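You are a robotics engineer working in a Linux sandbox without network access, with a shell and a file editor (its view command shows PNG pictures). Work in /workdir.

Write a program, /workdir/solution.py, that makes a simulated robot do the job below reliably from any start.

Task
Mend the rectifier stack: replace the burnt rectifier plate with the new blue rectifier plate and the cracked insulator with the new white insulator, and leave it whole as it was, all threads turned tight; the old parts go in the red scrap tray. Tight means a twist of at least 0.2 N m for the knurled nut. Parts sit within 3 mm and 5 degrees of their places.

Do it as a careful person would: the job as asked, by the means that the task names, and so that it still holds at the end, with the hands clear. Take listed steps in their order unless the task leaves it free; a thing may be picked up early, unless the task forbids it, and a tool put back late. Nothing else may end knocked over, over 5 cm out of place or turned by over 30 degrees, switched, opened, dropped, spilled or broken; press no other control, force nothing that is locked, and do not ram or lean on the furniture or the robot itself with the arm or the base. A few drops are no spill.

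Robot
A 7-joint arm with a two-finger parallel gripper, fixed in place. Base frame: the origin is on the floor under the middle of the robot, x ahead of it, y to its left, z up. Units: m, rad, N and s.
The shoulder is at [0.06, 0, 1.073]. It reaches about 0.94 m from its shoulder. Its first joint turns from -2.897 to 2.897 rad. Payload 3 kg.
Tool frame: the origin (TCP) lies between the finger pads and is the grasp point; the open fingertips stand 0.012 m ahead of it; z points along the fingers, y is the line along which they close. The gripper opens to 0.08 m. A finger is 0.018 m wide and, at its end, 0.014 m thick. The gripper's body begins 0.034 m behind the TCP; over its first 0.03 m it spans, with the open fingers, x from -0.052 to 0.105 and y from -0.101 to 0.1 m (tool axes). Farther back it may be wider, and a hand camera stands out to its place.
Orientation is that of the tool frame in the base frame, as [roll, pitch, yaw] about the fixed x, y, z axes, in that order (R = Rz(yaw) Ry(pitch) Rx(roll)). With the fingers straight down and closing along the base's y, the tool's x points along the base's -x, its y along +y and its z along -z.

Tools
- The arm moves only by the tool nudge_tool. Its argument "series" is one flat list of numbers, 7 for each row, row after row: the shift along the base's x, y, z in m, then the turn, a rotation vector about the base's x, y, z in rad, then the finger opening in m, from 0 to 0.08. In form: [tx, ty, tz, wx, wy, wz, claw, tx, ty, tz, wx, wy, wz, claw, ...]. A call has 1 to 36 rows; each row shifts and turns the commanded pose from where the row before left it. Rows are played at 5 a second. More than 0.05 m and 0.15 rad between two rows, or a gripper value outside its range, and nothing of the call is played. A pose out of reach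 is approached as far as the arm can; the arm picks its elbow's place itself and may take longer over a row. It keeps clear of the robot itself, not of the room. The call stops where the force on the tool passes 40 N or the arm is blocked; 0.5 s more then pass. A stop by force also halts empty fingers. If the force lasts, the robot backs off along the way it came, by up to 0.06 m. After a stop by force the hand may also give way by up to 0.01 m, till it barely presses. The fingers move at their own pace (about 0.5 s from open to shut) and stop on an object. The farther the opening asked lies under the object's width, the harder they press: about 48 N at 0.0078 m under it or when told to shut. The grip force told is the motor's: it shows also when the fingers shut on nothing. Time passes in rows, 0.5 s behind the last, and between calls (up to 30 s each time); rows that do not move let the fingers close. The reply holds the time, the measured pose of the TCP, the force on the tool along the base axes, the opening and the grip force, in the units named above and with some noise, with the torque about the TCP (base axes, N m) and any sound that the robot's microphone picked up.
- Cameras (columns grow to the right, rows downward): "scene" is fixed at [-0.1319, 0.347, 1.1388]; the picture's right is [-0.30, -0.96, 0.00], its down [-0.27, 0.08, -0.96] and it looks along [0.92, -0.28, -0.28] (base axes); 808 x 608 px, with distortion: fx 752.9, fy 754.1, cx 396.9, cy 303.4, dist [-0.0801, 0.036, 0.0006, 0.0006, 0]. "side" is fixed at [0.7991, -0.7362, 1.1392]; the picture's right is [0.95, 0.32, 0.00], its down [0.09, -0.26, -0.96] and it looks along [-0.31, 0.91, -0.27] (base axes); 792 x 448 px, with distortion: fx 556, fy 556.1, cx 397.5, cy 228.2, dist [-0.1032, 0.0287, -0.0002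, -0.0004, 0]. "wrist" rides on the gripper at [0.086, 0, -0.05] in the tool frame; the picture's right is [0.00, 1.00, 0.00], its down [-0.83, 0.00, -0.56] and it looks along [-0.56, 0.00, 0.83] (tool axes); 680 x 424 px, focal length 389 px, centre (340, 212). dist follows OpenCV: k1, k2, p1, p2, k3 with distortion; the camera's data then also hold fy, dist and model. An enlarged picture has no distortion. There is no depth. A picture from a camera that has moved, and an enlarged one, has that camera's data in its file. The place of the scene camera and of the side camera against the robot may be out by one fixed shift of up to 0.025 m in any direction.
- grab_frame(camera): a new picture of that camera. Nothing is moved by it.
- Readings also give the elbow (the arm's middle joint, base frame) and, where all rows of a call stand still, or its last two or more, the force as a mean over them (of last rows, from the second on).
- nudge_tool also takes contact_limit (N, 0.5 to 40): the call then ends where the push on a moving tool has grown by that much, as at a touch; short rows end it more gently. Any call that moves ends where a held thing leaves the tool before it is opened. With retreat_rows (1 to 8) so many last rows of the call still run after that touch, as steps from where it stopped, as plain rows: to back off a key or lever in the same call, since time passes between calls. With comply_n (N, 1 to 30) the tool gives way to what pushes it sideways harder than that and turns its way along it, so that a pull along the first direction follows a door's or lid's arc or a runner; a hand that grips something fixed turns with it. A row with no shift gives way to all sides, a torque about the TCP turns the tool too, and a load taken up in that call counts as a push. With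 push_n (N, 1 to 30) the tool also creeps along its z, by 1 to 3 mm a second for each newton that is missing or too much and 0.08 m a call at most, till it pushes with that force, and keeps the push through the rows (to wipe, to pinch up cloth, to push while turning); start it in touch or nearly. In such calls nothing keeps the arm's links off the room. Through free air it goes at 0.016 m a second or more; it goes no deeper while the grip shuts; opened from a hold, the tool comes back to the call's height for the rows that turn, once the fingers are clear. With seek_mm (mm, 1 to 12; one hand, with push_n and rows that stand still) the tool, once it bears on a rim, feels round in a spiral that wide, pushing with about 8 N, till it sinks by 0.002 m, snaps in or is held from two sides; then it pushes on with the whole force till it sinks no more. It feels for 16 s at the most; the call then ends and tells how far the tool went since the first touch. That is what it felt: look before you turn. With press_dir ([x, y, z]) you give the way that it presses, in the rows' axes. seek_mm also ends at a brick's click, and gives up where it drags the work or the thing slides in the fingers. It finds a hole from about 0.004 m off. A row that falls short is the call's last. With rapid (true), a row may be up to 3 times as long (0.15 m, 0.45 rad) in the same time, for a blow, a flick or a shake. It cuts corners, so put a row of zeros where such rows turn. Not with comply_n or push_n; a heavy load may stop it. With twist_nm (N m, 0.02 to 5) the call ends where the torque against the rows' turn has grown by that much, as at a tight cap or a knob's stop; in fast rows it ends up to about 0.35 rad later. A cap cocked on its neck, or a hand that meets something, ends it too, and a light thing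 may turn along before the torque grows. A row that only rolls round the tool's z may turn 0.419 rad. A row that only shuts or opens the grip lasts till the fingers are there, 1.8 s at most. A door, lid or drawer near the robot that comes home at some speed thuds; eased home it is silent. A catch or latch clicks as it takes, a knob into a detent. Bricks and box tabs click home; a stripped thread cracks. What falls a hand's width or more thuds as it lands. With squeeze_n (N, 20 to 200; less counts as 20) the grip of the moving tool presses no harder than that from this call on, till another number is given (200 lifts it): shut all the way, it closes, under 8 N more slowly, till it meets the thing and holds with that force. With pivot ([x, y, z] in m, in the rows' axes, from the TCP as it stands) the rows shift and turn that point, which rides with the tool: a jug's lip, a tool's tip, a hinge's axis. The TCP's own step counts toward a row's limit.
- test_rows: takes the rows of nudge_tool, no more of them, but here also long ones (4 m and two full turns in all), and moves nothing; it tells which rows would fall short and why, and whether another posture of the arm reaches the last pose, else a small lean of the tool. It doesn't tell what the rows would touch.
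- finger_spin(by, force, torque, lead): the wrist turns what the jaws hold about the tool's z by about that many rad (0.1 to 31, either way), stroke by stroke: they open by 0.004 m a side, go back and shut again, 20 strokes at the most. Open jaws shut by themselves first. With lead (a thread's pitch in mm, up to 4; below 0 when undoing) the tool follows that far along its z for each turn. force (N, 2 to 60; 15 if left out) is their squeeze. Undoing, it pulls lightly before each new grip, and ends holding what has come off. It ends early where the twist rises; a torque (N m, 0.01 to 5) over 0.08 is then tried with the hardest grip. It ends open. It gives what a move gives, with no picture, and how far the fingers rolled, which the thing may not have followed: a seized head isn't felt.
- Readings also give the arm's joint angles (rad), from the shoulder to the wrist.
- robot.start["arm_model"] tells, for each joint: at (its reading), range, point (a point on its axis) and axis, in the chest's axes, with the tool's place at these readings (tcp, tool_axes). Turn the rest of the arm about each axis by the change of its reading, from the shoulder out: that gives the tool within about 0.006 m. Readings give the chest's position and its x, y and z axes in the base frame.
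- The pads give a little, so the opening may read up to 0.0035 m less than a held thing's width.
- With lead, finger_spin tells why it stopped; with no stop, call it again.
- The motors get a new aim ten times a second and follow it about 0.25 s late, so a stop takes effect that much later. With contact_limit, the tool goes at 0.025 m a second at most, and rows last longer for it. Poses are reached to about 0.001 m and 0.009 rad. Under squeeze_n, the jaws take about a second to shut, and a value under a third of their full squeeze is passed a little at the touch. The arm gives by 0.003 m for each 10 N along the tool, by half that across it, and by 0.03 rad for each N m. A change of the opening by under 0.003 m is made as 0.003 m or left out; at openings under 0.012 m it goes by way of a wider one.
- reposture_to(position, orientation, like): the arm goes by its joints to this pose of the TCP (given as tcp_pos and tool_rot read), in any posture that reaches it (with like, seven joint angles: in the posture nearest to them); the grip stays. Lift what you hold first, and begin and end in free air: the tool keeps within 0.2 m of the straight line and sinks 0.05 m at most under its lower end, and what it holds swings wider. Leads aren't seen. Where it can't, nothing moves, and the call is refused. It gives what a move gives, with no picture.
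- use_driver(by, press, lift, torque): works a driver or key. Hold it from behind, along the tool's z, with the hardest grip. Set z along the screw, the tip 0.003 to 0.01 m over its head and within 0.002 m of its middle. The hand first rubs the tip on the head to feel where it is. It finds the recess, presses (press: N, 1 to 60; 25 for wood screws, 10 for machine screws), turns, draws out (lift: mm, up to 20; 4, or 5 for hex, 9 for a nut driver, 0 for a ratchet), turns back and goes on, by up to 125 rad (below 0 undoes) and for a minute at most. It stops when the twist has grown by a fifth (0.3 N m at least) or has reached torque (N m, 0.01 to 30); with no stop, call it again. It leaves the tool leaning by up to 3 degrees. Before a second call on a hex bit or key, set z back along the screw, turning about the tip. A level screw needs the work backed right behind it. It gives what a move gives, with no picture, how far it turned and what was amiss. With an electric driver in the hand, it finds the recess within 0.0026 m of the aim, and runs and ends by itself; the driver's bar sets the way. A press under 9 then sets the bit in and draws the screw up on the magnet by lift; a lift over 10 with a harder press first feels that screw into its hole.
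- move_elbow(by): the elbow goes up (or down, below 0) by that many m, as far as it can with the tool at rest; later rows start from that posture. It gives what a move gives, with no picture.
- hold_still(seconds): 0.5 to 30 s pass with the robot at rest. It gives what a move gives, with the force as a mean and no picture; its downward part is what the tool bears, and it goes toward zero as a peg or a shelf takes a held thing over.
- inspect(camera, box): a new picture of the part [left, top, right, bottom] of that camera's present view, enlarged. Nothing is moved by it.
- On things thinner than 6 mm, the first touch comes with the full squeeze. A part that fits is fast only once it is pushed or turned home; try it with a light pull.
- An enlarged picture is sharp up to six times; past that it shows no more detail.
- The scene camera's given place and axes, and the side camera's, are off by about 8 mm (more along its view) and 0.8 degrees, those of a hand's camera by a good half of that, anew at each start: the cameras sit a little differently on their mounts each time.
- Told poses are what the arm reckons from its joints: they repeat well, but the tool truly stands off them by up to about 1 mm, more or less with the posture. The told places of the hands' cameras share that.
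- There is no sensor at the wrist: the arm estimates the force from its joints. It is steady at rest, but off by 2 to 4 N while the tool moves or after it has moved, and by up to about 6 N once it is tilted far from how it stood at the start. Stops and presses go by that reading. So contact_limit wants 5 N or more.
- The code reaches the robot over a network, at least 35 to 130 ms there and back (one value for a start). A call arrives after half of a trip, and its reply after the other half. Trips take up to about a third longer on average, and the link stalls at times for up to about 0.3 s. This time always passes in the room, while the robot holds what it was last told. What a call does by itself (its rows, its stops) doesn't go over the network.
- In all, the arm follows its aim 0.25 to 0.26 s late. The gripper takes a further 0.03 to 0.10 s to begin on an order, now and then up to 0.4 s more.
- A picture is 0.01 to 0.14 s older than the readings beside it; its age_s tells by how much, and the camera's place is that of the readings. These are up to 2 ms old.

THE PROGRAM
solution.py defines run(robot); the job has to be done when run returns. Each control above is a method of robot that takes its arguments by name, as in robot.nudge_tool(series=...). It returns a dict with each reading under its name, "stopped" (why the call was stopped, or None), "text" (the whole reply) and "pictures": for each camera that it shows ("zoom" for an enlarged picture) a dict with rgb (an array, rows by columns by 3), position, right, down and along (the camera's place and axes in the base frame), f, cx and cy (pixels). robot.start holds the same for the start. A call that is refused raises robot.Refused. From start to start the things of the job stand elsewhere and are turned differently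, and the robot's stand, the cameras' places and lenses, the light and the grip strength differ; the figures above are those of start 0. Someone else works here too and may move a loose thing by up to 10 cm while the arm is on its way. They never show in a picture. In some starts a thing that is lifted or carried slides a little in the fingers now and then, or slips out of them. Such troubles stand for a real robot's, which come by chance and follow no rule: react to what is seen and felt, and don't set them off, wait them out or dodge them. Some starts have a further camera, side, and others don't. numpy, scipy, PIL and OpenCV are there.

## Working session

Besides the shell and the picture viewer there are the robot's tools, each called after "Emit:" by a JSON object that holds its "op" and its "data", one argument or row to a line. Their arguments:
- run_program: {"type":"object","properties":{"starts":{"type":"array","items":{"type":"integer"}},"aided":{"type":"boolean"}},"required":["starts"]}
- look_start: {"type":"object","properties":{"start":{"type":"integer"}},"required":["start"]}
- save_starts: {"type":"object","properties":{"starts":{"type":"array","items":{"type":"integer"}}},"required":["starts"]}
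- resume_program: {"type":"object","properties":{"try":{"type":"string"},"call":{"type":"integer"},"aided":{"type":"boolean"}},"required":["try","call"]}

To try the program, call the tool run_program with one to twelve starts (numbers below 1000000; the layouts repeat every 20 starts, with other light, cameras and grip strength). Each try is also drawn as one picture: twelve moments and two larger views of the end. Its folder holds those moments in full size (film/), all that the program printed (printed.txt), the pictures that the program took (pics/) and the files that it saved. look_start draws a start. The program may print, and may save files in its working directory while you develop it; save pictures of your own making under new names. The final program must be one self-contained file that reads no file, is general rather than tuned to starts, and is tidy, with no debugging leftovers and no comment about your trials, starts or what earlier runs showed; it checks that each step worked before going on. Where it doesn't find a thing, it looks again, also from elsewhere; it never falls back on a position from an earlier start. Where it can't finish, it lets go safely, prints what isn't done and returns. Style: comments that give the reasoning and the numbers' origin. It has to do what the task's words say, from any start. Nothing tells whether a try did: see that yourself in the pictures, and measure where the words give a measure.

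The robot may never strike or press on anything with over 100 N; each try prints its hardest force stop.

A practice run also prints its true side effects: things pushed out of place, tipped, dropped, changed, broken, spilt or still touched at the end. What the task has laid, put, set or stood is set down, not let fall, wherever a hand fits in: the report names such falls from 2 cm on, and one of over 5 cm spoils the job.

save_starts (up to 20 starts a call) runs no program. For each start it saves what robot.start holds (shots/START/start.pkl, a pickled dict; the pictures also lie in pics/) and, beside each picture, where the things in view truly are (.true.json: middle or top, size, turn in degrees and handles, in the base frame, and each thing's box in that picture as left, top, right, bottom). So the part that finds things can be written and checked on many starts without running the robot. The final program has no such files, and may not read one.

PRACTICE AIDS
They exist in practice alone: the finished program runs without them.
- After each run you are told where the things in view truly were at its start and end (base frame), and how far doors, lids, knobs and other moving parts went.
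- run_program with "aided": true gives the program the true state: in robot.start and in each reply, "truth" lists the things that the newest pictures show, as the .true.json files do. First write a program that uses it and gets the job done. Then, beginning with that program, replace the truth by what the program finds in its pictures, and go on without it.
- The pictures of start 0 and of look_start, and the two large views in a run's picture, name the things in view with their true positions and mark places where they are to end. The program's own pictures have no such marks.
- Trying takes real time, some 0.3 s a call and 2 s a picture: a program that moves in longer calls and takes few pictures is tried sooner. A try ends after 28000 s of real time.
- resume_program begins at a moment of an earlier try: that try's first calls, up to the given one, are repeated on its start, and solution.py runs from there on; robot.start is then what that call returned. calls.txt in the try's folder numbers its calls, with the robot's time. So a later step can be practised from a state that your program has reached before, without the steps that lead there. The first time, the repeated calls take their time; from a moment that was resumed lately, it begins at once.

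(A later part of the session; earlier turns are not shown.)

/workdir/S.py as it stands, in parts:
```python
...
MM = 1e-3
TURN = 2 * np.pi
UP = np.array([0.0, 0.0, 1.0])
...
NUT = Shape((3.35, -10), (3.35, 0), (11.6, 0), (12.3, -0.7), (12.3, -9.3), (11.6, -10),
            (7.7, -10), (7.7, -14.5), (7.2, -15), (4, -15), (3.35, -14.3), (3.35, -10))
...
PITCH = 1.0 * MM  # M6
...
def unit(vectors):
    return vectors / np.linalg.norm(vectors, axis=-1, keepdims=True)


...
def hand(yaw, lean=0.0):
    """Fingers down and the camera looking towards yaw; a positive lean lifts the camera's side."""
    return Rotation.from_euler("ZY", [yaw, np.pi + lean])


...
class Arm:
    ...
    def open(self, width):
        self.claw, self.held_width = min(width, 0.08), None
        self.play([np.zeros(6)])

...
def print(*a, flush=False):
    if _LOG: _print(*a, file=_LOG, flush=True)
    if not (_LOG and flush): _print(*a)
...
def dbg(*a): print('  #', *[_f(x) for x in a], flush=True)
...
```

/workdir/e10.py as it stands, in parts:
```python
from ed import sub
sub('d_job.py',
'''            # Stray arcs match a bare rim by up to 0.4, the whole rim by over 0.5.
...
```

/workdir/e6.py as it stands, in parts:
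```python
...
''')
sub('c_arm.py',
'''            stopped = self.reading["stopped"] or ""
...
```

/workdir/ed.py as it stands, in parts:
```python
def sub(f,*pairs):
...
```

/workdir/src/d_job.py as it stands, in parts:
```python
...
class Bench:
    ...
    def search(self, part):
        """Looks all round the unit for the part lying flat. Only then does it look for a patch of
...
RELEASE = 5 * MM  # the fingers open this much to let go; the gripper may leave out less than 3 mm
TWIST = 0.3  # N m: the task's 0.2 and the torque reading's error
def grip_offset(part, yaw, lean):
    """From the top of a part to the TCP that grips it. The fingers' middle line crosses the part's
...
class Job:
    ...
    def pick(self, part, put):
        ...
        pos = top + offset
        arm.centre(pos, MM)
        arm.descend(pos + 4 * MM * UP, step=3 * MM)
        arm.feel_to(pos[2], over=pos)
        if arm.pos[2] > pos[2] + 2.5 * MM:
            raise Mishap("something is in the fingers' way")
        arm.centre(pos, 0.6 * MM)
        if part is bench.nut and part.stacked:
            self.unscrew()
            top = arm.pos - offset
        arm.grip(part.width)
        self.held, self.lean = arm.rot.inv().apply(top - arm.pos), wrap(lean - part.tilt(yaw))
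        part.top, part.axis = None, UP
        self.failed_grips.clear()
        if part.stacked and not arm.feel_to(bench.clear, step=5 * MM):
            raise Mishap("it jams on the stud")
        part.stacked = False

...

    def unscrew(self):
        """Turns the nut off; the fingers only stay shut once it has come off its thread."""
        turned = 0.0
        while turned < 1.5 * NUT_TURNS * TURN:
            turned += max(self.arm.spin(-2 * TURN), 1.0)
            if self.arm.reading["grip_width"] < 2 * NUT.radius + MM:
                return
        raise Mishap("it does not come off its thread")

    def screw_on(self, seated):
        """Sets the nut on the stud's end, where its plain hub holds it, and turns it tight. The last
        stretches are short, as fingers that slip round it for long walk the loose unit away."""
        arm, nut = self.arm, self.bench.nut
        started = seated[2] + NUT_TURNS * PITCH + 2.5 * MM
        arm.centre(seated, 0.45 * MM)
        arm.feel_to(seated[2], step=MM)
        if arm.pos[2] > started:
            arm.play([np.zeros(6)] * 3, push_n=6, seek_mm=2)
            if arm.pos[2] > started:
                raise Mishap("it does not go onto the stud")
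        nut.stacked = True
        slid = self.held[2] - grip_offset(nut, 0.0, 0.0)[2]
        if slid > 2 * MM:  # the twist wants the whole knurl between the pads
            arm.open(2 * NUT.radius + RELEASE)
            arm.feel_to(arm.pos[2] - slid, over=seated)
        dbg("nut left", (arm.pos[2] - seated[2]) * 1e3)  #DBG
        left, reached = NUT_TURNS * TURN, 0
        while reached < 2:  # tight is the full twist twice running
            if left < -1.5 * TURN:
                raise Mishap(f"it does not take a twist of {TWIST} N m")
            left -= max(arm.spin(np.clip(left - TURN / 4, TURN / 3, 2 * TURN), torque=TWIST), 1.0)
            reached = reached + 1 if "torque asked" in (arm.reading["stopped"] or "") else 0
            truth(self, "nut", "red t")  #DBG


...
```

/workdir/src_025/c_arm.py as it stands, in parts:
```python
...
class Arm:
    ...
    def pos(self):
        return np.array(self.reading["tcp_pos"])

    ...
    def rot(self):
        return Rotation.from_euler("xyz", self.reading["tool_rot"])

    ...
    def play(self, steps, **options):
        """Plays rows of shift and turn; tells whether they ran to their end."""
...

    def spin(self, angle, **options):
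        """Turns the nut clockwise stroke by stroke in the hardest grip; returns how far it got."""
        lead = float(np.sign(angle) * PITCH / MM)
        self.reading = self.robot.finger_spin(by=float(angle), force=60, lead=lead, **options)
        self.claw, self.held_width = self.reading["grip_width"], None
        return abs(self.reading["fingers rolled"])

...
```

```bash
cd /workdir && n=$(grep -n "=== .*red terminal lug', 'stack" runs/026_start4729/log.txt | cut -d: -f1); tail -n +$n runs/026_start4729/log.txt | cut -c1-260
```

```text
=== call 245 [('red terminal lug', 'stack')]
>246 t578/977 6r d(-203.8 -12.8 -11.5) w-0.00 -> (554.6 159.4 896.6) r(-0.002 0.002 -2.356) F(1 -1 -0.7) T0.02 g58.7/0 
>247 inspect
  # confirm red terminal lug [0.5549 0.1589 0.7471] [1.0662 1.1800 0.0000] 0.6616 [0.1545 -0.9093]
  # lug yaw 44.75
  # grip pose red terminal lug [-0.0044 [0.0000 0.0340 24.00]]
>248 t580/978 1r d(0.3 -0.5 -0.7) w-0.00 -> (554.8 159.2 896.5) r(-0.002 -0.005 -2.363) F(1 -2 -0.2) T0.01 g33.7/0 
>249 t584/980 20r d(0.1 -0.2 -98.9) w0.00 conta=6 -> (555.5 159.6 798.5) r(-0.002 -0.005 -2.363) F(0 -0 0.5) T0.00 g33.7/0 
>250 t585/980 1r d(-0.4 -0.5 -0.9) w0.00 conta=6 -> (555.0 158.8 797.2) r(0.000 -0.005 -2.363) F(1 -0 0.4) T-0.22 g33.7/0 
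>251 inspect
  # last look red terminal lug [0.5549 0.1589 0.7471] [0.0441 0.0147 0.0000] 0.6615
>252 t588/982 14r d(-0.1 0.1 -40.6) w0.00 conta=6 -> (555.2 158.9 756.8) r(-0.001 -0.005 -2.361) F(1 -2 0.6) T-0.13 g33.7/0 
>253 t590/982 3r d(-0.2 0.0 -4.2) w0.00 conta=6 -> (554.5 158.5 752.8) r(-0.001 -0.005 -2.363) F(0 -1 1.4) T-0.16 g33.7/0 
>254 t590/983 1r d(0.3 0.3 0.0) w0.00 -> (555.3 159.6 752.8) r(-0.001 -0.005 -2.363) F(0 -2 0.8) T-0.16 g33.7/0 
>255 t591/983 1r d(-0.3 -0.5 0.0) w0.00 -> (554.6 158.4 752.7) r(-0.001 -0.005 -2.363) F(1 -1 -0.1) T-0.11 g33.7/0 
>256 t592/983 1r d(0.2 0.4 0.0) w0.00 -> (554.7 158.5 752.6) r(-0.001 -0.005 -2.363) F(1 -1 0.2) T-0.13 g33.7/0 
>257 t593/984 1r d(0.0 0.0 0.0) w0.00 squee=40 -> (555.0 159.0 752.8) r(-0.000 -0.005 -2.362) F(0 -1 -1.1) T-0.25 g20.2/38 
>258 t594/986 4r d(0.0 0.0 143.1) w0.00 -> (554.4 158.7 895.6) r(-0.002 -0.005 -2.363) F(1 -1 -1.6) T-0.06 g20.2/38 
>259 t596/988 6r d(204.4 14.0 12.8) w0.01 -> (746.0 171.8 907.1) r(0.002 -0.007 -2.351) F(-1 -0 -1.8) T-0.25 g8.3/0 heard: thud | stopped in row 6: the held thing left the tool
Trying the red terminal lug again: it slipped out of the fingers.
>260 t597/988 1r d(0.0 0.0 0.0) w0.00 -> (745.9 171.9 907.1) r(0.002 -0.005 -2.351) F(-1 -0 -1.2) T-0.15 g27.4/0 
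>261 t598/988 1r d(0.0 0.0 0.0) w0.00 -> (745.9 171.9 907.2) r(0.002 -0.005 -2.351) F(-1 -0 -1.5) T-0.14 g27.4/0 
>262 t598/989 1r d(12.9 0.8 1.2) w-0.01 -> (759.2 172.9 907.8) r(-0.000 -0.007 -2.351) F(-1 -1 -1.0) T-0.02 g27.4/0 
>263 inspect
  # stack plate [0.30 -0.24 95.30] 0.7763
  # stack tip [-0.24 -0.47 124.30] 0.2862
  # on stud red terminal lug [-2.60 -2.63 -1.00] 0.5234 [-0.8497 0.4726]
>264 t601/990 8r d(-173.4 -173.7 165.2) w-0.01 -> (584.9 -1.6 1073.6) r(0.002 0.007 -2.366) F(1 -0 -1.4) T-0.11 g27.4/0 
>265 grab_frame
>266 t603/992 3r d(-48.9 89.9 -0.6) w0.31 -> (537.1 88.2 1072.8) r(-0.004 -0.004 -2.052) F(1 -2 -1.7) T-0.09 g27.4/0 
>267 grab_frame
>268 t606/993 6r d(137.9 -138.8 0.2) w-0.60 -> (674.2 -48.9 1073.3) r(-0.001 0.004 -2.654) F(1 -1 -0.8) T-0.03 g27.4/0 
>269 grab_frame
>270 t608/995 7r d(-265.2 12.7 -0.3) w0.30 -> (409.3 -36.5 1073.0) r(0.005 -0.004 -2.358) F(1 -1 -1.9) T-0.20 g27.4/0 
>271 grab_frame
>272 t611/996 7r d(176.5 -176.4 0.0) w0.00 -> (585.7 -213.5 1073.0) r(-0.005 0.004 -2.358) F(-0 -0 -0.1) T-0.20 g27.4/0 
>273 grab_frame
>274 t615/998 13r d(-15.1 498.9 0.0) w-1.20 -> (570.4 284.6 1073.3) r(0.005 -0.002 2.728) F(1 0 -1.2) T0.01 g27.4/0 
>275 grab_frame
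>276 inspect
  # confirm red terminal lug [0.7801 0.2173 0.7471] [0.2604 0.4982 0.0000] 0.6928 [0.1585 -0.9291]
  # lug yaw -80.25
>277 t618/1001 8r d(209.7 -67.3 -177.4) w0.00 -> (779.8 218.9 896.5) r(0.002 0.003 2.728) F(1 -2 -2.4) T-0.04 g27.4/0 
>278 inspect
  # confirm red terminal lug [0.7811 0.2168 0.7471] [2.60 -1.14 0.00] 0.6850 [0.1174 -0.8009]
  # lug yaw -80.50
  # grip pose red terminal lug []
Stopped: the hand cannot get at the red terminal lug.
Not done: stack the red terminal lug.
Not done: stack the white insulator.
Not done: stack the knurled nut.
Not done: the last inspection.
```

```bash
cd /workdir && ls runs/026_start4729/pics/*.png | tail -4; ls runs/026_start4729/film; python - <<'E'
import glob,cv2,numpy as np
F=sorted(glob.glob('/workdir/runs/026_start4729/pics/*.png'))
G=sorted(glob.glob('/workdir/runs/026_start4729/film/*'))
ims=[cv2.resize(cv2.imread(f),(680,424)) for f in [F[-8],F[-3],F[-1],G[-1]]]
cv2.imwrite('/workdir/v/a.png',np.vstack([np.hstack(ims[:2]),np.hstack(ims[2:])]))
E
grep -H -B3 "slipped out" runs/*/log.txt | grep -E "left the tool|slipped" | cut -c1-250 | head -70
```

```text
runs/026_start4729/pics/299_wrist.png
runs/026_start4729/pics/301_wrist.png
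runs/026_start4729/pics/302_zoom.png
runs/026_start4729/pics/305_zoom.png
00_0s.png
01_12s.png
02_30s.png
03_98s.png
04_240s.png
05_270s.png
06_323s.png
07_362s.png
08_423s.png
09_499s.png
10_555s.png
11_618s.png
runs/010_start1/log.txt->651 t901/2733 12r d(0.0 0.0 -0.8) w-4.80 -> (474.3 633.5 866.5) r(-0.002 0.010 -3.086) F(5 0 -2.2) T-0.18 g8.9/0 stopped in row 11: the held thing left the tool
runs/010_start1/log.txt:Trying the knurled nut again: it slipped out of the fingers.
runs/010_start7/log.txt->268 t380/766 4r d(0.0 0.0 138.4) w0.00 -> (810.2 24.3 891.6) r(0.000 -0.003 -2.356) F(-0 2 -1.2) T0.09 g8.8/0 stopped in row 4: the held thing left the tool
runs/010_start7/log.txt:Trying the red terminal lug again: it slipped out of the fingers.
runs/013_start0/log.txt->36 t238/936 27r d(-79.1 -70.8 -0.9) w-3.16 -> (647.0 66.0 890.4) r(0.002 0.005 -1.784) F(1 -1 2.8) T0.13 g10.1/0 heard: thud | stopped in row 23: the held thing left the tool
runs/013_start0/log.txt:Trying the knurled nut again: it slipped out of the fingers.
runs/013_start18/log.txt->332 t2699/11333 3r d(-1.1 -0.2 -101.0) w-0.00 -> (666.1 221.5 812.7) r(0.002 -0.003 -2.358) F(1 1 0.0) T-0.06 g8.3/0 heard: thud | stopped in row 3: the held thing left the tool
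runs/013_start18/log.txt:While setting the knurled nut down: it slipped out of the fingers.
runs/013_start7/log.txt->171 t1101/4780 4r d(0.0 0.0 136.1) w0.00 -> (723.7 -8.6 876.5) r(0.004 -0.004 -2.361) F(-1 2 0.3) T0.07 g9.0/0 stopped in row 4: the held thing left the tool
runs/013_start7/log.txt:Trying the knurled nut again: it slipped out of the fingers.
runs/014_start103/log.txt->39 t232/903 28r d(30.8 -328.8 177.2) w-3.34 -> (464.2 213.2 976.3) r(0.006 -0.003 -0.541) F(-1 1 1.3) T-0.09 g9.7/0 heard: thud | stopped in row 13: the held thing left the tool
runs/014_start103/log.txt:Trying the knurled nut again: it slipped out of the fingers.
runs/014_start109/log.txt->505 t766/1576 4r d(0.0 0.0 141.5) w0.00 -> (644.3 39.2 896.8) r(0.004 -0.002 -2.351) F(0 2 1.4) T-0.14 g9.5/0 heard: thud | stopped in row 4: the held thing left the tool
runs/014_start109/log.txt:Trying the knurled nut again: it slipped out of the fingers.
runs/015_start121/log.txt->167 t436/997 4r d(0.0 0.0 141.0) w0.00 -> (466.0 527.7 872.9) r(0.004 0.005 -1.566) F(-1 3 -1.0) T-0.02 g8.6/0 stopped in row 4: the held thing left the tool
runs/015_start121/log.txt:mishap it slipped out of the fingers
runs/015_start126/log.txt->150 t412/949 4r d(0.0 0.0 141.6) w0.00 -> (733.9 16.1 896.2) r(0.002 -0.007 -2.358) F(0 -3 2.3) T-0.10 g10.2/0 heard: thud | stopped in row 4: the held thing left the tool
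runs/015_start126/log.txt:mishap it slipped out of the fingers
runs/015_start126/log.txt->189 t459/984 4r d(0.0 0.0 142.2) w0.00 -> (765.8 97.3 863.2) r(0.004 -0.003 -2.363) F(-0 -3 0.1) T0.08 g9.0/0 stopped in row 4: the held thing left the tool
runs/015_start126/log.txt:mishap it slipped out of the fingers
runs/015_start126/log.txt->424 t835/1409 4r d(0.0 0.0 138.1) w0.00 -> (788.9 42.0 890.5) r(-0.006 -0.152 -1.672) F(-1 -2 0.9) T-0.06 g17.3/0 stopped in row 4: the held thing left the tool
runs/015_start126/log.txt:Trying the new blue plate again: it slipped out of the fingers.
runs/015_start127/log.txt->37 t254/783 27r d(11.3 -140.1 -0.0) w-3.18 -> (716.2 55.3 896.6) r(-0.004 0.000 -0.742) F(2 2 -1.3) T-0.14 g9.9/0 heard: thud | stopped in row 14: the held thing left the tool
runs/015_start127/log.txt:Trying the knurled nut again: it slipped out of the fingers.
runs/015_start127/log.txt->59 t300/830 20r d(15.1 -65.4 2.0) w1.96 -> (783.6 -5.4 896.4) r(0.006 0.459 -2.344) F(2 1 -1.0) T-0.11 g8.6/0 heard: thud | stopped in row 20: the held thing left the tool
runs/015_start127/log.txt:Trying the knurled nut again: it slipped out of the fingers.
runs/017_start140/log.txt->255 t616/924 4r d(0.0 0.0 142.8) w0.00 -> (510.4 123.3 890.8) r(-0.004 0.000 -2.335) F(-0 0 -0.6) T-0.05 g8.3/0 stopped in row 4: the held thing left the tool
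runs/017_start140/log.txt:Trying the red terminal lug again: it slipped out of the fingers.
runs/017_start149/log.txt->86 t323/671 5r d(-189.8 -0.0 -1.4) w-0.00 -> (556.3 158.7 895.6) r(0.004 0.005 -2.358) F(2 -0 -1.5) T-0.02 g9.5/0 heard: thud | stopped in row 5: the held thing left the tool
runs/017_start149/log.txt:Trying the red terminal lug again: it slipped out of the fingers.
runs/017_start157/log.txt->127 t386/696 24r d(0.1 -0.0 -118.5) w0.00 conta=6 -> (565.3 -21.0 842.1) r(-0.002 0.002 -2.356) F(-1 -1 0.2) T0.16 g9.5/0 heard: thud | stopped in row 12: the held thing left the tool
runs/017_start157/log.txt:Trying the copper spacer again: it slipped out of the fingers.
runs/017_start158/log.txt->261 t585/897 4r d(0.0 0.0 143.1) w0.00 -> (587.6 278.4 845.7) r(-0.004 -0.004 -2.367) F(1 1 -0.1) T0.05 g9.0/0 stopped in row 3: the held thing left the tool
runs/017_start158/log.txt:Trying the red terminal lug again: it slipped out of the fingers.
runs/018_start160/log.txt->80 t300/740 4r d(0.0 0.0 140.3) w0.00 -> (641.8 77.3 892.0) r(0.001 0.459 -2.482) F(1 2 -1.3) T-0.07 g8.8/0 stopped in row 4: the held thing left the tool
runs/018_start160/log.txt:Trying the knurled nut again: it slipped out of the fingers.
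runs/018_start160/log.txt->240 t555/1014 4r d(0.0 0.0 142.4) w0.00 -> (617.7 96.8 897.5) r(-0.004 0.302 -2.536) F(1 0 -0.6) T-0.13 g9.9/0 stopped in row 4: the held thing left the tool
runs/018_start160/log.txt:Trying the red terminal lug again: it slipped out of the fingers.
runs/018_start160/log.txt->379 t812/1277 7r d(-28.1 -72.9 1.1) w-0.79 -> (496.0 103.0 897.2) r(0.007 -0.841 3.138) F(2 2 0.0) T0.19 g9.9/0 heard: thud | stopped in row 7: the held thing left the tool
runs/018_start160/log.txt:Trying the red terminal lug again: it slipped out of the fingers.
runs/018_start161/log.txt->85 t316/836 4r d(0.0 0.0 141.1) w0.00 -> (373.2 396.4 872.2) r(-0.000 -0.003 -1.564) F(0 1 -2.4) T-0.16 g9.6/0 stopped in row 4: the held thing left the tool
runs/018_start161/log.txt:Trying the knurled nut again: it slipped out of the fingers.
runs/018_start161/log.txt->329 t710/1267 27r d(-204.0 -19.5 -0.3) w3.14 -> (425.9 429.9 896.8) r(0.002 -0.304 0.003) F(-1 -1 0.9) T-0.35 g9.3/0 heard: thud | stopped in row 27: the held thing left the tool
runs/018_start161/log.txt:Trying the red terminal lug again: it slipped out of the fingers.
runs/018_start161/log.txt->430 t888/1438 21r d(24.6 -51.3 176.9) w-2.36 -> (466.6 415.0 1072.0) r(-0.006 -0.004 -1.564) F(0 -0 -0.7) T-0.35 g9.0/0 heard: thud | stopped in row 21: the held thing left the tool
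runs/018_start161/log.txt:Trying the red terminal lug again: it slipped out of the fingers.
runs/018_start165/log.txt->290 t878/1763 4r d(0.0 0.0 142.0) w0.00 -> (457.9 -525.3 881.7) r(-0.004 -0.145 1.492) F(-1 -2 -0.9) T-0.20 g9.4/0 stopped in row 4: the held thing left the tool
runs/018_start165/log.txt:Trying the red terminal lug again: it slipped out of the fingers.
runs/018_start165/log.txt->420 t1100/2001 27r d(88.4 179.3 0.5) w3.14 -> (388.1 -313.8 896.2) r(-0.004 -0.614 -3.004) F(-1 -1 -1.1) T-0.10 g8.4/0 heard: thud | stopped in row 15: the held thing left the tool
runs/018_start165/log.txt:Trying the red terminal lug again: it slipped out of the fingers.
runs/018_start165/log.txt->731 t1598/2507 4r d(0.0 0.0 142.0) w0.00 -> (475.1 -510.0 881.0) r(0.000 0.295 -2.485) F(-1 -0 0.3) T-0.01 g9.1/0 stopped in row 4: the held thing left the tool
runs/018_start165/log.txt:Trying the copper spacer again: it slipped out of the fingers.
runs/018_start165/log.txt->944 t1979/2852 24r d(0.3 0.1 -117.5) w0.00 conta=6 -> (350.3 -394.7 827.8) r(-0.002 0.000 3.142) F(0 -2 -1.2) T0.09 g31.2/0 stopped in row 15: the held thing left the tool
runs/018_start165/log.txt:Trying the upper blue plate again: it slipped out of the fingers.
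runs/018_start166/log.txt->155 t459/1080 4r d(0.0 0.0 142.8) w0.00 -> (763.0 89.2 894.1) r(-0.006 0.004 -2.445) F(-0 -2 1.1) T0.00 g9.1/0 stopped in row 4: the held thing left the tool
runs/018_start166/log.txt:Trying the red terminal lug again: it slipped out of the fingers.
runs/018_start166/log.txt->300 t720/1315 4r d(0.0 0.0 143.8) w0.00 -> (745.6 35.4 893.1) r(0.002 0.009 -2.066) F(-0 -1 0.3) T0.01 g8.9/0 stopped in row 4: the held thing left the tool
runs/018_start166/log.txt:Trying the red terminal lug again: it slipped out of the fingers.
runs/018_start166/log.txt->356 t806/1397 4r d(0.0 0.0 142.9) w0.00 -> (744.5 35.0 882.0) r(-0.000 0.000 -2.351) F(-0 -1 0.2) T0.11 g8.7/0 stopped in row 4: the held thing left the tool
runs/018_start166/log.txt:Trying the red terminal lug again: it slipped out of the fingers.
runs/018_start169/log.txt:Trying the copper spacer again: it slipped out of the fingers.
runs/018_start175/log.txt->304 t870/1334 10r d(0.0 0.0 47.9) w0.00 conta=6 -> (709.8 123.2 882.9) r(0.001 0.005 -2.349) F(-2 -1 0.1) T-0.15 g9.9/0 stopped in row 7: the held thing left the tool
runs/018_start175/log.txt:Trying the red terminal lug again: it slipped out of the fingers.
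runs/018_start179/log.txt->145 t416/841 4r d(0.0 0.0 140.8) w0.00 -> (697.2 76.6 883.9) r(0.006 -0.004 -2.353) F(-1 -0 1.0) T-0.09 g9.2/0 stopped in row 4: the held thing left the tool
runs/018_start179/log.txt:Trying the knurled nut again: it slipped out of the fingers.
runs/018_start179/log.txt->772 t1524/2114 4r d(0.0 0.0 138.0) w0.00 -> (691.2 185.2 882.6) r(0.002 0.461 -2.327) F(2 0 0.1) T0.04 g8.5/0 stopped in row 4: the held thing left the tool
runs/018_start179/log.txt:Trying the upper blue plate again: it slipped out of the fingers.
runs/022_start201/log.txt->785 t1749/2612 4r d(0.0 0.0 139.8) w0.00 -> (514.4 567.3 826.0) r(0.002 0.480 -1.698) F(-0 -1 -1.4) T0.05 g12.3/2 stopped in row 3: the held thing left the tool
runs/022_start201/log.txt:Trying the new blue plate again: it slipped out of the fingers.
runs/022_start201/log.txt->824 t1867/2801 4r d(0.0 0.0 139.9) w0.00 -> (517.8 567.6 836.7) r(0.004 0.473 -1.042) F(-1 -2 0.2) T-0.03 g10.5/0 stopped in row 3: the held thing left the tool
```

View /workdir/v/a.png

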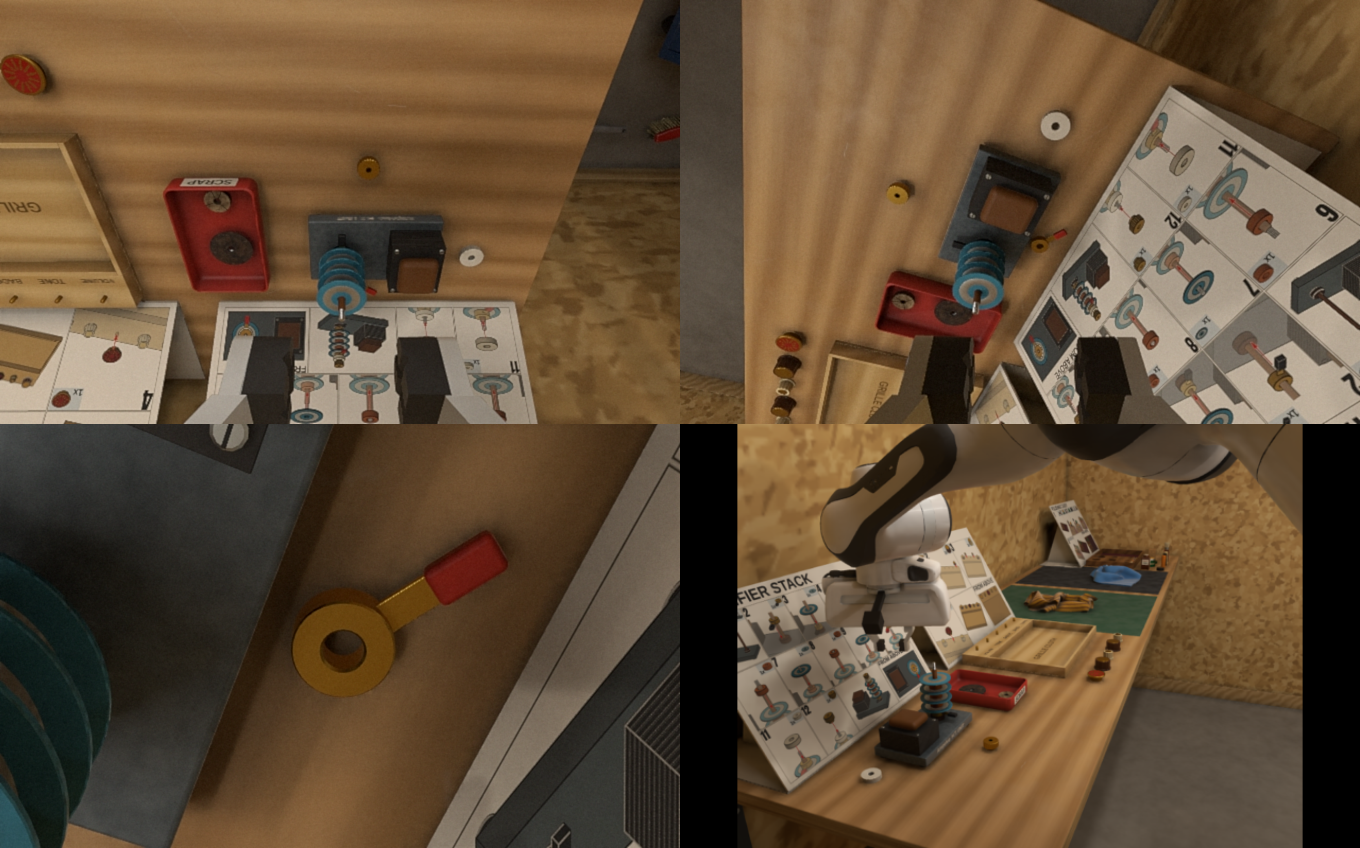

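```bash
cd /workdir && cat > t37.py <<'E'
import re,sys,numpy as np
np.set_printoptions(precision=1,suppress=True,linewidth=200)
def nums(s): return np.array(re.findall(r'-?\d+\.?\d*',s),float)
for run in sys.argv[1:]:
    L=open(f'runs/{run}/log.txt').read().split('\n'); prev=None; seq=[]; out=[]
    for l in L:
        g=re.search(r'-> \(([^)]*)\) r\(([^)]*)\)',l)
        if g:
            p=np.append(nums(g[1]),nums(g[2])[:2]*1e3)
            if ' by=' in l:
                if not seq: seq=[prev]
                seq.append(p)
            prev=p
        g=re.search(r'stack plate \[(.*?)\]',l)
        if g and seq:
            d=seq[-1]-seq[0]; out.append('n%d hand(%4.1f %4.1f %4.1f) tilt %2.0f unit(%4.1f %4.1f)'%(len(seq)-1,*d[:3],np.hypot(*seq[-1][3:]),*nums(g[1])[:2])); seq=[]
        g=re.search(r'final lug yaw (\S+) (\S+) (\S+)',l)
        if g: out.append('lug %.1f unit %.1f err %.1f'%tuple(map(float,g.groups())))
    print(run[9:],' | '.join(out))
E
python t37.py $(ls runs | grep -E '^(023|026)_')
```

```text
301 n4 hand( 0.9 -1.6 12.9) tilt  9 unit( 0.1 -0.8) | n5 hand( 0.1 -1.5 -8.0) tilt 15 unit( 0.1 -0.0) | lug 90.5 unit 88.5 err -2.0
303 n4 hand( 0.1 -0.7 13.9) tilt  6 unit(-0.4 -0.7) | n5 hand( 0.2 -0.5 -3.3) tilt 18 unit( 0.6 -0.3) | lug 45.0 unit 44.8 err 0.0
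304 n4 hand(-0.7  0.3  9.9) tilt 22 unit( 0.5  0.6) | n4 hand( 0.5 -0.4 -4.1) tilt  6 unit(-0.2 -1.0) | lug 51.0 unit 50.8 err -0.0
306 n4 hand(-1.0 -1.5 13.2) tilt 16 unit(-0.0 -0.7) | n5 hand(-1.6 -2.7 -4.1) tilt 17 unit(-0.9 -2.2) | lug 43.0 unit 43.0 err 0.2
307 n4 hand( 0.3 -0.8 13.4) tilt 16 unit(-0.8 -1.0) | n5 hand(-0.3 -0.7 -6.2) tilt  9 unit(-0.3 -1.4) | lug 44.5 unit 44.2 err -0.2
309 n4 hand(-0.2  0.2 10.6) tilt  4 unit(-0.3 -0.7) | n5 hand(-0.3 -0.4 -5.7) tilt 11 unit( 0.3 -0.3) | lug 44.5 unit 45.0 err 0.5
310 n4 hand(-1.2 -2.3 14.1) tilt  7 unit(-0.5 -0.1) | n5 hand(-0.8 -1.2 -5.2) tilt 34 unit( 0.0 -0.6) | lug 45.8 unit 43.8 err -1.8
313 n4 hand(-0.3 -0.5 14.0) tilt 10 unit( 0.1 -0.5) | n4 hand( 1.0 -1.7 -4.7) tilt 38 unit( 0.4 -2.6) | lug 89.5 unit 89.8 err 0.5
314 n4 hand(-0.4 -2.1 13.9) tilt  4 unit(-0.4 -1.1) | n5 hand(-0.1 -0.3 -4.8) tilt 21 unit( 0.7  0.0) | lug 45.2 unit 44.8 err 0.0
315 n4 hand( 1.2  0.0 12.0) tilt 12 unit(-0.1 -0.4) | n5 hand( 0.9  0.2 -4.1) tilt 13 unit(-0.3 -1.0) | lug 46.2 unit 44.2 err -2.0
318 n4 hand( 1.9 -0.4 12.0) tilt 15 unit(-0.1 -0.0) | n5 hand(-0.3 -0.5 -4.0) tilt 24 unit( 1.5 -0.2) | lug 44.2 unit 42.8 err -1.2
319 n4 hand(-1.3  0.5 11.2) tilt  5 unit( 0.1 -0.8) | n4 hand( 0.4 -0.4 -6.8) tilt 17 unit( 0.4 -0.8) | lug 48.5 unit 45.2 err -3.0 | n5 hand(-1.8 -0.1 13.9) tilt 20 unit(-0.2 -1.2) | n5 hand( 0.1 -0.4 -5.2) tilt  9 unit( 0.9 -0.8) | lug 45.0 unit 44.5 err -0.2
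4729 n4 hand( 0.7 -1.2 10.2) tilt 11 unit( 0.7 -0.3)
6001 n4 hand( 0.1  0.5 14.0) tilt 13 unit(-0.2 -0.5) | n5 hand( 0.3  1.2 -6.2) tilt 24 unit( 0.5 -0.1) | lug 90.2 unit 89.2 err -0.8
6103 n4 hand( 1.1 -1.1 12.1) tilt  3 unit(-0.3 -0.9) | n5 hand( 0.2 -0.7 -4.4) tilt 13 unit( 0.6  0.1) | lug 45.0 unit 43.2 err -1.5
6210 n4 hand( 0.6  0.4 11.6) tilt  4 unit(-0.3 -0.6) | n4 hand( 0.8  0.0 -5.6) tilt 19 unit( 0.7 -0.0) | lug 46.8 unit 45.0 err -1.5
6313 n4 hand(-0.7 -0.7 13.3) tilt 29 unit(-0.1 -0.3) | n5 hand( 0.4 -0.9 -6.7) tilt 26 unit( 0.1 -0.6) | lug 90.2 unit 90.2 err 0.0
6414 n4 hand(-0.2 -1.5 12.3) tilt 14 unit(-0.3 -0.8) | n5 hand( 0.5 -0.4 -4.1) tilt 24 unit( 0.2 -0.1) | lug 45.2 unit 44.8 err 0.0
6515 n4 hand(-0.5 -2.1 15.6) tilt 18 unit(-0.4 -0.3) | n5 hand(-0.9 -1.7 -8.5) tilt 24 unit( 0.2 -0.2) | lug 43.8 unit 44.5 err 1.0
6618 n4 hand(-0.4 -1.1 12.1) tilt 15 unit( 0.1 -1.4) | n5 hand(-0.5 -1.3 -4.8) tilt  6 unit(-0.5 -2.2) | lug 43.5 unit 43.8 err 0.5
6719 n4 hand( 0.3  1.0 11.0) tilt  7 unit( 0.0 -0.7) | n5 hand( 0.5 -0.5 -4.0) tilt 14 unit( 0.6 -1.0) | lug 44.5 unit 45.0 err 1.0
6802 n4 hand(-0.9 -1.4  7.5) tilt  3 unit(-0.4 -0.8) | n5 hand( 0.7  0.1 -3.3) tilt  9 unit( 0.2  0.1) | lug 45.8 unit 44.5 err -0.5
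6906 n4 hand(-1.1 -5.7 12.4) tilt 23 unit(-2.1 -3.9) | n5 hand(-2.0 -3.0 -4.3) tilt 15 unit(-1.3 -2.0) | lug 52.2 unit 41.5 err -10.5 | n4 hand(-0.3 -1.8 11.9) tilt 12 unit(-0.8 -1.1) | n5 hand(-1.9 -3.2 -6.0) tilt 25 unit(-1.0 -2.3) | lug 41.2 unit 40.0 err -1.0
7011 n4 hand(-0.5 -1.0 14.3) tilt 10 unit(-0.4 -0.6) | n5 hand(-0.8 -0.6 -7.5) tilt 19 unit( 0.4 -0.9) | lug 45.2 unit 44.8 err 0.0
```

```bash
cd /workdir && cat > e11.py <<'E'
from ed import sub
sub('c_arm.py',
'''    def spin(self, angle, **options):
        """Turns the nut clockwise stroke by stroke in the hardest grip; returns how far it got."""
''','''    def spin(self, pos, angle, **options):
        """Turns the nut clockwise stroke by stroke in the hardest grip; returns how far it got. The
        hand drifts by up to a millimetre a turn and would drag the loose unit along, so open fingers
        are first set back upright at pos."""
        if not self.held_width:
            self.play([(*(pos - self.pos), *(hand(self.yaw) * self.rot.inv()).as_rotvec())])
''')
sub('d_job.py',
'''            self.unscrew()
''','''            self.unscrew(pos)
''',
'def unscrew(self):','def unscrew(self, pos):',
'self.arm.spin(-2 * TURN), 1.0)','self.arm.spin(pos + turned / TURN * PITCH * UP, -TURN), 1.0)',
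'''        slid = self.held[2] - grip_offset(nut, 0.0, 0.0)[2]
…        dbg("nut left"''','''        home = self.bench.stud + nut.seat * UP + grip_offset(nut, 0.0, 0.0)
        if seated[2] > home[2] + 2 * MM:  # it has slid, and the twist wants the whole knurl between the pads
            arm.open(2 * NUT.radius + RELEASE)
''',
'''            left -= max(arm.spin(np.clip(left - TURN / 4, TURN / 3, 2 * TURN), torque=TWIST), 1.0)
''','''            pos = home + max(left, 0) / TURN * PITCH * UP
            left -= max(arm.spin(pos, np.clip(left - TURN / 4, TURN / 3, TURN), torque=TWIST), 1.0)
''')
E
python e11.py && python build.py dev state=026_start6906:295 && tail -52 src/d_job.py
```

```text
1678 lines
            arm.play([np.zeros(6)] * 3, push_n=6, seek_mm=2)
            if arm.pos[2] > at_sleeve - 1.5 * MM:
                raise Mishap("it does not go onto the stud")
        if arm.pos[2] > lowest + 7 * MM:
            arm.feel_to(lowest + 6 * MM, step=3 * MM)
        arm.feel_to(lowest)

    # ---- The nut

    def unscrew(self, pos):
        """Turns the nut off; the fingers only stay shut once it has come off its thread."""
        turned = 0.0
        while turned < 1.5 * NUT_TURNS * TURN:
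            turned += max(self.arm.spin(pos + turned / TURN * PITCH * UP, -TURN), 1.0)
            if self.arm.reading["grip_width"] < 2 * NUT.radius + MM:
                return
        raise Mishap("it does not come off its thread")

    def screw_on(self, seated):
        """Sets the nut on the stud's end, where its plain hub holds it, and turns it tight. The last
        stretches are short, as fingers that slip round it for long walk the loose unit away."""
        arm, nut = self.arm, self.bench.nut
        started = seated[2] + NUT_TURNS * PITCH + 2.5 * MM
        arm.centre(seated, 0.45 * MM)
        arm.feel_to(seated[2], step=MM)
        if arm.pos[2] > started:
            arm.play([np.zeros(6)] * 3, push_n=6, seek_mm=2)
            if arm.pos[2] > started:
                raise Mishap("it does not go onto the stud")
        nut.stacked = True
        home = self.bench.stud + nut.seat * UP + grip_offset(nut, 0.0, 0.0)
        if seated[2] > home[2] + 2 * MM:  # it has slid, and the twist wants the whole knurl between the pads
            arm.open(2 * NUT.radius + RELEASE)
        dbg("nut left", (arm.pos[2] - seated[2]) * 1e3)  #DBG
        left, reached = NUT_TURNS * TURN, 0
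        while reached < 2:  # tight is the full twist twice running
            if left < -1.5 * TURN:
                raise Mishap(f"it does not take a twist of {TWIST} N m")
            pos = home + max(left, 0) / TURN * PITCH * UP
            left -= max(arm.spin(pos, np.clip(left - TURN / 4, TURN / 3, TURN), torque=TWIST), 1.0)
            reached = reached + 1 if "torque asked" in (arm.reading["stopped"] or "") else 0
            truth(self, "nut", "red t")  #DBG


def run(robot):
    job = Job(robot)
    try:
        job.mend()
        print("The stack is mended and both old parts lie in the scrap tray.")
    except (Unfinished, Mishap, robot.Refused) as trouble:
        print(f"Stopped: {trouble}.")
        job.give_up()
```

Emit:
{"op": "resume_program", "data": {
  "try": "026_start6906",
  "call": 295
}}

```text
start 6906: the program ran to its end; ended at 1490 s after 207 calls; force stops 0; side effects: none; picture: runs/027_start6906/film.png
truly, at the start (base frame, m): black terminal lug middle [0.807, 0.22, 0.772], turned -135.0 degrees; blue rectifier plate middle [0.817, 0.23, 0.78], turned -45.0 degrees; copper spacer middle [0.817, 0.23, 0.789], turned -45.0 degrees; blue rectifier plate middle [0.817, 0.23, 0.797], turned -45.0 degrees; copper spacer middle [0.817, 0.23, 0.806], turned -45.0 degrees; blue rectifier plate middle [0.721, 0.155, 0.744], turned -50.0 degrees; copper spacer middle [0.817, 0.23, 0.823], turned -45.0 degrees; blue rectifier plate middle [0.817, 0.23, 0.831], turned -45.0 degrees; red terminal lug middle [0.807, 0.22, 0.84], turned -135.0 degrees; white insulator middle [0.598, 0.175, 0.744], turned -68.0 degrees; knurled nut middle [0.817, 0.23, 0.859], turned -45.0 degrees; burnt rectifier plate middle [0.817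, 0.23, 0.814], turned -45.0 degrees; cracked insulator middle [0.817, 0.23, 0.848], turned -45.0 degrees; scrap top [0.905, 0.113, 0.744], turned -45.0 degrees
truly, at the end (base frame, m): black terminal lug middle [0.8, 0.207, 0.772], turned -142.0 degrees; blue rectifier plate middle [0.811, 0.215, 0.78], turned -52.0 degrees; copper spacer middle [0.811, 0.215, 0.789], turned -52.0 degrees; blue rectifier plate middle [0.811, 0.215, 0.797], turned -52.0 degrees; copper spacer middle [0.811, 0.215, 0.806], turned -52.0 degrees; blue rectifier plate middle [0.811, 0.215, 0.814], turned -55.0 degrees; copper spacer middle [0.811, 0.215, 0.823], turned -51.0 degrees; blue rectifier plate middle [0.811, 0.215, 0.831], turned -49.0 degrees; red terminal lug middle [0.801, 0.207, 0.84], turned -141.0 degrees; white insulator middle [0.811, 0.215, 0.848], turned -68.0 degrees; knurled nut middle [0.811, 0.215, 0.859], turned -81.0 degrees; burnt rectifier plate middle [0.916, 0.109, 0.748], turned -14.0 degrees; cracked insulator middle [0.867, 0.08, 0.748], turned -47.0 degrees; scrap top [0.905, 0.113, 0.744], turned -45.0 degrees; grey power unit middle [0.787, 0.246, 0.802], turned -52.0 degrees; red scrap tray middle [0.905, 0.113, 0.754], turned -45.0 degrees
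The stack is mended and both old parts lie in the scrap tray.
```

```bash
cd /workdir; grep -B1 -E " by=|final lug|nut left|stack plate" runs/027_start6906/log.txt | grep -vE "^--|inspect" | cut -c1-220; grep -E " by=" runs/026_start6906/log.txt | head -4 | cut -c1-200
```

```text
  # stack plate [-0.29 -0.05 95.30] 0.7098
>316 t674/1114 7r d(0.0 0.0 -6.4) w0.00 conta=6 -> (815.1 225.8 873.9) r(0.002 0.004 -2.356) F(0 -0 1.1) T0.13 g24.1/40 stopped in row 6: TOUCH
  # nut left 6.40
>317 t702/1209 1r d(0.0 0.0 0.0) w0.00 by=6.3 -> (815.3 226.5 872.6) r(-0.002 -0.002 -2.361) F(0 0 -0.7) T0.15 g38.1/0 fingers rolled: 6.283 | strokes: 4
>318 t703/1210 1r d(-0.6 -0.1 0.4) w-0.00 -> (814.2 226.5 873.0) r(-0.002 -0.002 -2.361) F(0 1 -2.4) T0.16 g38.1/0 
>319 t732/1316 1r d(0.0 0.0 0.0) w0.00 by=6.3 -> (815.2 225.0 871.7) r(0.008 0.000 -2.363) F(-1 -1 0.2) T0.12 g38.1/0 fingers rolled: 6.283 | strokes: 4
>320 t732/1317 1r d(-0.5 1.4 0.3) w0.00 -> (813.9 225.7 871.8) r(-0.001 0.005 -2.363) F(0 -1 0.1) T0.05 g38.1/0 
>321 t761/1408 1r d(0.0 0.0 0.0) w0.00 by=6.3 -> (814.7 224.4 870.5) r(-0.002 0.002 -2.368) F(-1 -1 0.6) T0.12 g38.1/0 fingers rolled: 6.283 | strokes: 4
>322 t761/1409 1r d(0.0 2.0 0.5) w0.00 -> (814.4 226.1 872.1) r(-0.002 0.004 -2.368) F(0 -1 0.7) T0.07 g38.1/0 
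>323 t790/1501 1r d(0.0 0.0 0.0) w0.00 by=6.3 -> (814.0 223.0 870.6) r(-0.004 0.011 -2.368) F(0 -0 1.0) T0.13 g38.1/0 fingers rolled: 6.283 | strokes: 4
>324 t790/1501 1r d(0.7 3.4 -0.6) w0.00 -> (814.3 226.6 869.4) r(-0.002 -0.002 -2.368) F(0 -1 -0.3) T0.21 g38.1/0 
>325 t820/1592 1r d(0.0 0.0 0.0) w0.00 by=6.3 -> (813.6 222.3 868.6) r(-0.009 -0.007 -2.370) F(0 -1 0.6) T0.09 g37.7/0 fingers rolled: 6.283 | strokes: 4
>326 t821/1593 1r d(1.1 4.1 0.4) w-0.00 -> (814.5 226.6 868.8) r(0.004 -0.004 -2.370) F(-0 -1 -0.8) T-0.07 g37.7/0 
>327 t850/1700 1r d(0.0 0.0 0.0) w0.00 by=6.3 -> (814.0 221.6 867.4) r(0.007 0.002 -2.370) F(-1 -0 -1.0) T0.09 g37.7/0 fingers rolled: 6.283 | strokes: 4
>328 t851/1701 1r d(0.7 4.8 0.6) w-0.00 -> (815.0 226.1 868.1) r(0.007 0.002 -2.370) F(-0 -1 -1.2) T0.07 g37.7/0 
>329 t863/1765 1r d(0.0 0.0 0.0) w0.00 by=2.1 -> (817.3 223.3 868.6) r(0.005 0.004 -2.572) F(1 0 -1.6) T0.09 g37.7/0 fingers rolled: 0.035 | strokes: 2 | stopped: the twist at the wrist rose to the torque asked for
>330 t864/1766 1r d(-2.6 3.1 -0.8) w-0.00 -> (814.8 225.9 868.0) r(0.007 0.005 -2.573) F(-0 -1 -1.1) T0.03 g37.7/0 
>331 t876/1831 1r d(0.0 0.0 0.0) w0.00 by=2.1 -> (817.3 223.4 867.9) r(0.006 -0.003 -2.590) F(-0 -1 -0.3) T0.11 g37.1/0 fingers rolled: 0.017 | strokes: 2 | stopped: the twist at the wrist rose to the torque asked for
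  # stack plate [-2.05 -4.20 95.30] 0.5597
  # stack plate [-0.24 0.28 95.30] 0.5625
>345 grab_frame
  # final lug yaw 50.25 40.50 -9.50 0.5462
  # stack plate [0.04 -0.54 95.30] 0.5590
>351 t900/1848 1r d(0.1 0.0 0.0) w-0.00 -> (812.4 221.7 866.6) r(0.002 0.002 -2.437) F(1 1 -0.7) T0.11 g37.1/0 
>352 t931/2002 1r d(0.0 0.0 0.0) w0.00 by=-6.3 -> (813.0 220.5 868.5) r(-0.001 0.004 0.682) F(1 0 -0.9) T0.05 g37.1/0 fingers rolled: -6.283 | strokes: 4
>353 t932/2003 1r d(-0.4 1.2 -1.0) w0.00 -> (812.6 221.7 867.6) r(-0.001 0.004 0.682) F(0 1 -0.5) T0.06 g37.1/0 
>354 t965/2112 1r d(0.0 0.0 0.0) w0.00 by=-6.3 -> (812.5 220.1 868.3) r(-0.002 0.006 0.681) F(-0 0 -1.2) T-0.03 g36.0/0 fingers rolled: -6.283 | strokes: 3
>355 t966/2113 1r d(0.1 1.6 0.2) w0.00 -> (812.7 221.3 868.6) r(-0.002 0.006 0.681) F(-0 -0 -1.4) T-0.07 g36.0/0 
>356 t999/2242 1r d(0.0 0.0 0.0) w0.00 by=-6.3 -> (813.3 220.2 868.4) r(-0.000 -0.004 0.688) F(1 -1 -1.3) T0.00 g36.0/0 fingers rolled: -6.283 | strokes: 3
>357 t1000/2243 1r d(-0.7 1.5 1.1) w-0.00 -> (813.0 221.5 869.7) r(-0.002 -0.004 0.686) F(0 -0 -0.9) T0.00 g36.0/0 
>358 t1034/2368 1r d(0.0 0.0 0.0) w0.00 by=-6.3 -> (812.0 218.5 870.8) r(0.013 -0.002 0.688) F(-1 -1 -1.5) T0.08 g36.0/0 fingers rolled: -6.283 | strokes: 3
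>359 t1034/2369 1r d(0.6 3.2 -0.3) w0.00 -> (812.8 220.7 871.0) r(0.005 0.003 0.688) F(-0 0 -0.8) T-0.01 g36.0/0 
>360 t1068/2493 1r d(0.0 0.0 0.0) w0.00 by=-6.3 -> (812.4 218.4 871.4) r(0.002 -0.002 0.687) F(1 -1 -1.4) T0.03 g36.0/0 fingers rolled: -6.283 | strokes: 3
>361 t1069/2493 1r d(0.2 3.3 0.1) w0.00 -> (812.9 221.9 871.3) r(0.004 -0.002 0.687) F(1 -1 -0.5) T-0.04 g36.0/0 
>362 t1103/2627 1r d(0.0 0.0 0.0) w0.00 by=-6.3 -> (811.8 217.7 872.2) r(-0.002 0.000 0.683) F(-1 1 -0.4) T0.09 g36.0/0 fingers rolled: -6.283 | strokes: 3
>363 t1103/2628 1r d(0.8 4.0 0.3) w-0.00 -> (812.0 221.0 872.1) r(-0.002 0.000 0.683) F(-0 0 -1.6) T0.12 g36.0/0 
>364 t1121/2697 1r d(0.0 0.0 0.0) w0.00 by=-6.3 -> (810.0 215.6 878.0) r(-0.006 -0.002 0.679) F(1 0 -1.3) T0.09 g23.1/45 fingers rolled: -3.142 | strokes: 2 | stopped: it has come off its thread and is still held
  # stack plate [-1.03 -3.74 95.30] 0.7373
  # stack plate [-0.35 0.71 95.30] 0.7124
  # stack plate [-0.22 -0.09 95.30] 0.8250
  # stack plate [0.14 -0.08 95.30] 0.7381
  # stack plate [-0.07 0.19 95.30] 0.7392
  # stack plate [-0.09 0.42 95.30] 0.7202
  # stack plate [-0.30 0.04 95.30] 0.7101
>471 t1274/2920 7r d(0.0 0.0 -6.6) w0.00 conta=6 -> (811.9 217.4 873.5) r(0.002 0.000 -2.428) F(-0 1 0.2) T-0.03 g23.1/40 stopped in row 6: TOUCH
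  # nut left 6.60
>472 t1303/3013 1r d(0.0 0.0 0.0) w0.00 by=6.3 -> (812.4 217.7 872.6) r(-0.004 0.002 -2.435) F(1 -0 -0.6) T-0.01 g36.0/0 fingers rolled: 6.283 | strokes: 4
>473 t1304/3014 1r d(-1.5 -0.2 0.4) w0.00 -> (811.4 217.6 872.8) r(0.004 -0.002 -2.435) F(1 -1 -0.4) T0.00 g36.0/0 
>474 t1333/3103 1r d(0.0 0.0 0.0) w0.00 by=6.3 -> (811.5 216.8 871.9) r(0.004 -0.007 -2.443) F(-1 0 -0.9) T0.06 g36.0/0 fingers rolled: 6.283 | strokes: 4
>475 t1333/3103 1r d(-0.6 0.7 0.1) w0.00 -> (811.2 218.0 872.2) r(0.009 0.000 -2.443) F(-1 1 -0.8) T0.06 g36.0/0 
>476 t1362/3193 1r d(0.0 0.0 0.0) w0.00 by=6.3 -> (811.5 216.3 870.9) r(0.007 0.002 -2.436) F(0 0 -0.7) T0.10 g36.0/0 fingers rolled: 6.283 | strokes: 4
>477 t1363/3194 1r d(-0.6 1.2 0.1) w-0.00 -> (810.0 217.0 870.5) r(-0.002 0.005 -2.437) F(-0 0 0.1) T0.06 g36.0/0 
>478 t1392/3283 1r d(0.0 0.0 0.0) w0.00 by=6.3 -> (811.1 216.0 870.0) r(0.004 0.003 -2.438) F(0 -0 -0.4) T0.01 g36.0/0 fingers rolled: 6.283 | strokes: 4
>479 t1392/3283 1r d(-0.2 1.5 0.0) w-0.00 -> (811.0 216.8 870.1) r(0.004 0.003 -2.438) F(0 -0 -0.4) T-0.02 g36.0/0 
>480 t1421/3369 1r d(0.0 0.0 0.0) w0.00 by=6.3 -> (810.9 215.4 869.1) r(-0.007 0.007 -2.449) F(0 -1 -1.2) T-0.04 g36.0/0 fingers rolled: 6.283 | strokes: 4
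>481 t1422/3370 1r d(0.0 2.1 -0.1) w0.00 -> (811.5 217.4 869.1) r(-0.001 0.004 -2.449) F(-1 -1 -0.8) T0.00 g36.0/0 
>482 t1450/3466 1r d(0.0 0.0 0.0) w0.00 by=6.3 -> (811.2 215.2 868.3) r(-0.010 0.010 -2.444) F(-1 -1 -1.2) T0.04 g36.0/0 fingers rolled: 6.283 | strokes: 4
>483 t1451/3466 1r d(-0.3 2.3 -0.3) w0.00 -> (811.1 217.7 867.8) r(0.002 0.000 -2.445) F(-0 -0 -0.2) T-0.03 g36.0/0 
>484 t1463/3529 1r d(0.0 0.0 0.0) w0.00 by=2.1 -> (812.3 215.5 867.8) r(0.002 0.000 -2.634) F(-0 -0 -1.0) T-0.04 g36.0/0 fingers rolled: 0.035 | strokes: 2 | stopped: the twist at the wrist rose to the torque asked for
>485 t1464/3529 1r d(-1.4 2.0 0.0) w-0.00 -> (811.2 217.5 868.2) r(0.002 0.000 -2.634) F(-1 -0 -1.7) T-0.06 g36.0/0 
>486 t1476/3591 1r d(0.0 0.0 0.0) w0.00 by=2.1 -> (812.1 215.2 867.9) r(-0.001 0.000 -2.669) F(-0 -2 -2.2) T0.00 g36.0/0 fingers rolled: 0.035 | strokes: 2 | stopped: the twist at the wrist rose to the torque asked for
  # stack plate [-0.01 -1.76 95.30] 0.5761
  # stack plate [-0.40 0.21 95.30] 0.5425
>500 grab_frame
  # final lug yaw 39.50 37.50 -1.75 0.5391
>37 t114/268 1r d(0.0 0.0 0.0) w0.00 by=-12.6 -> (816.6 228.4 870.0) r(-0.009 -0.005 -2.353) F(-0 -1 0.4) T0.18 g38.1/0 fingers rolled: -12.566 | strokes: 6
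>38 t180/460 1r d(0.0 0.0 0.0) w0.00 by=-12.6 -> (815.3 226.5 872.3) r(-0.016 -0.005 -2.342) F(0 0 0.4) T0.07 g38.1/0 fingers rolled: -12.566 | strokes: 6
>39 t247/657 1r d(0.0 0.0 0.0) w0.00 by=-12.6 -> (815.1 226.1 874.5) r(-0.025 -0.005 -2.323) F(1 -1 1.4) T0.15 g38.1/0 fingers rolled: -12.566 | strokes: 6
>40 t256/692 1r d(0.0 0.0 0.0) w0.00 by=-12.6 -> (815.1 225.2 879.8) r(0.021 0.009 0.642) F(-0 -0 -1.0) T0.04 g24.1/45 fingers rolled: -2.967 | strokes: 2 | stopped: it has come off its thread and is 
```

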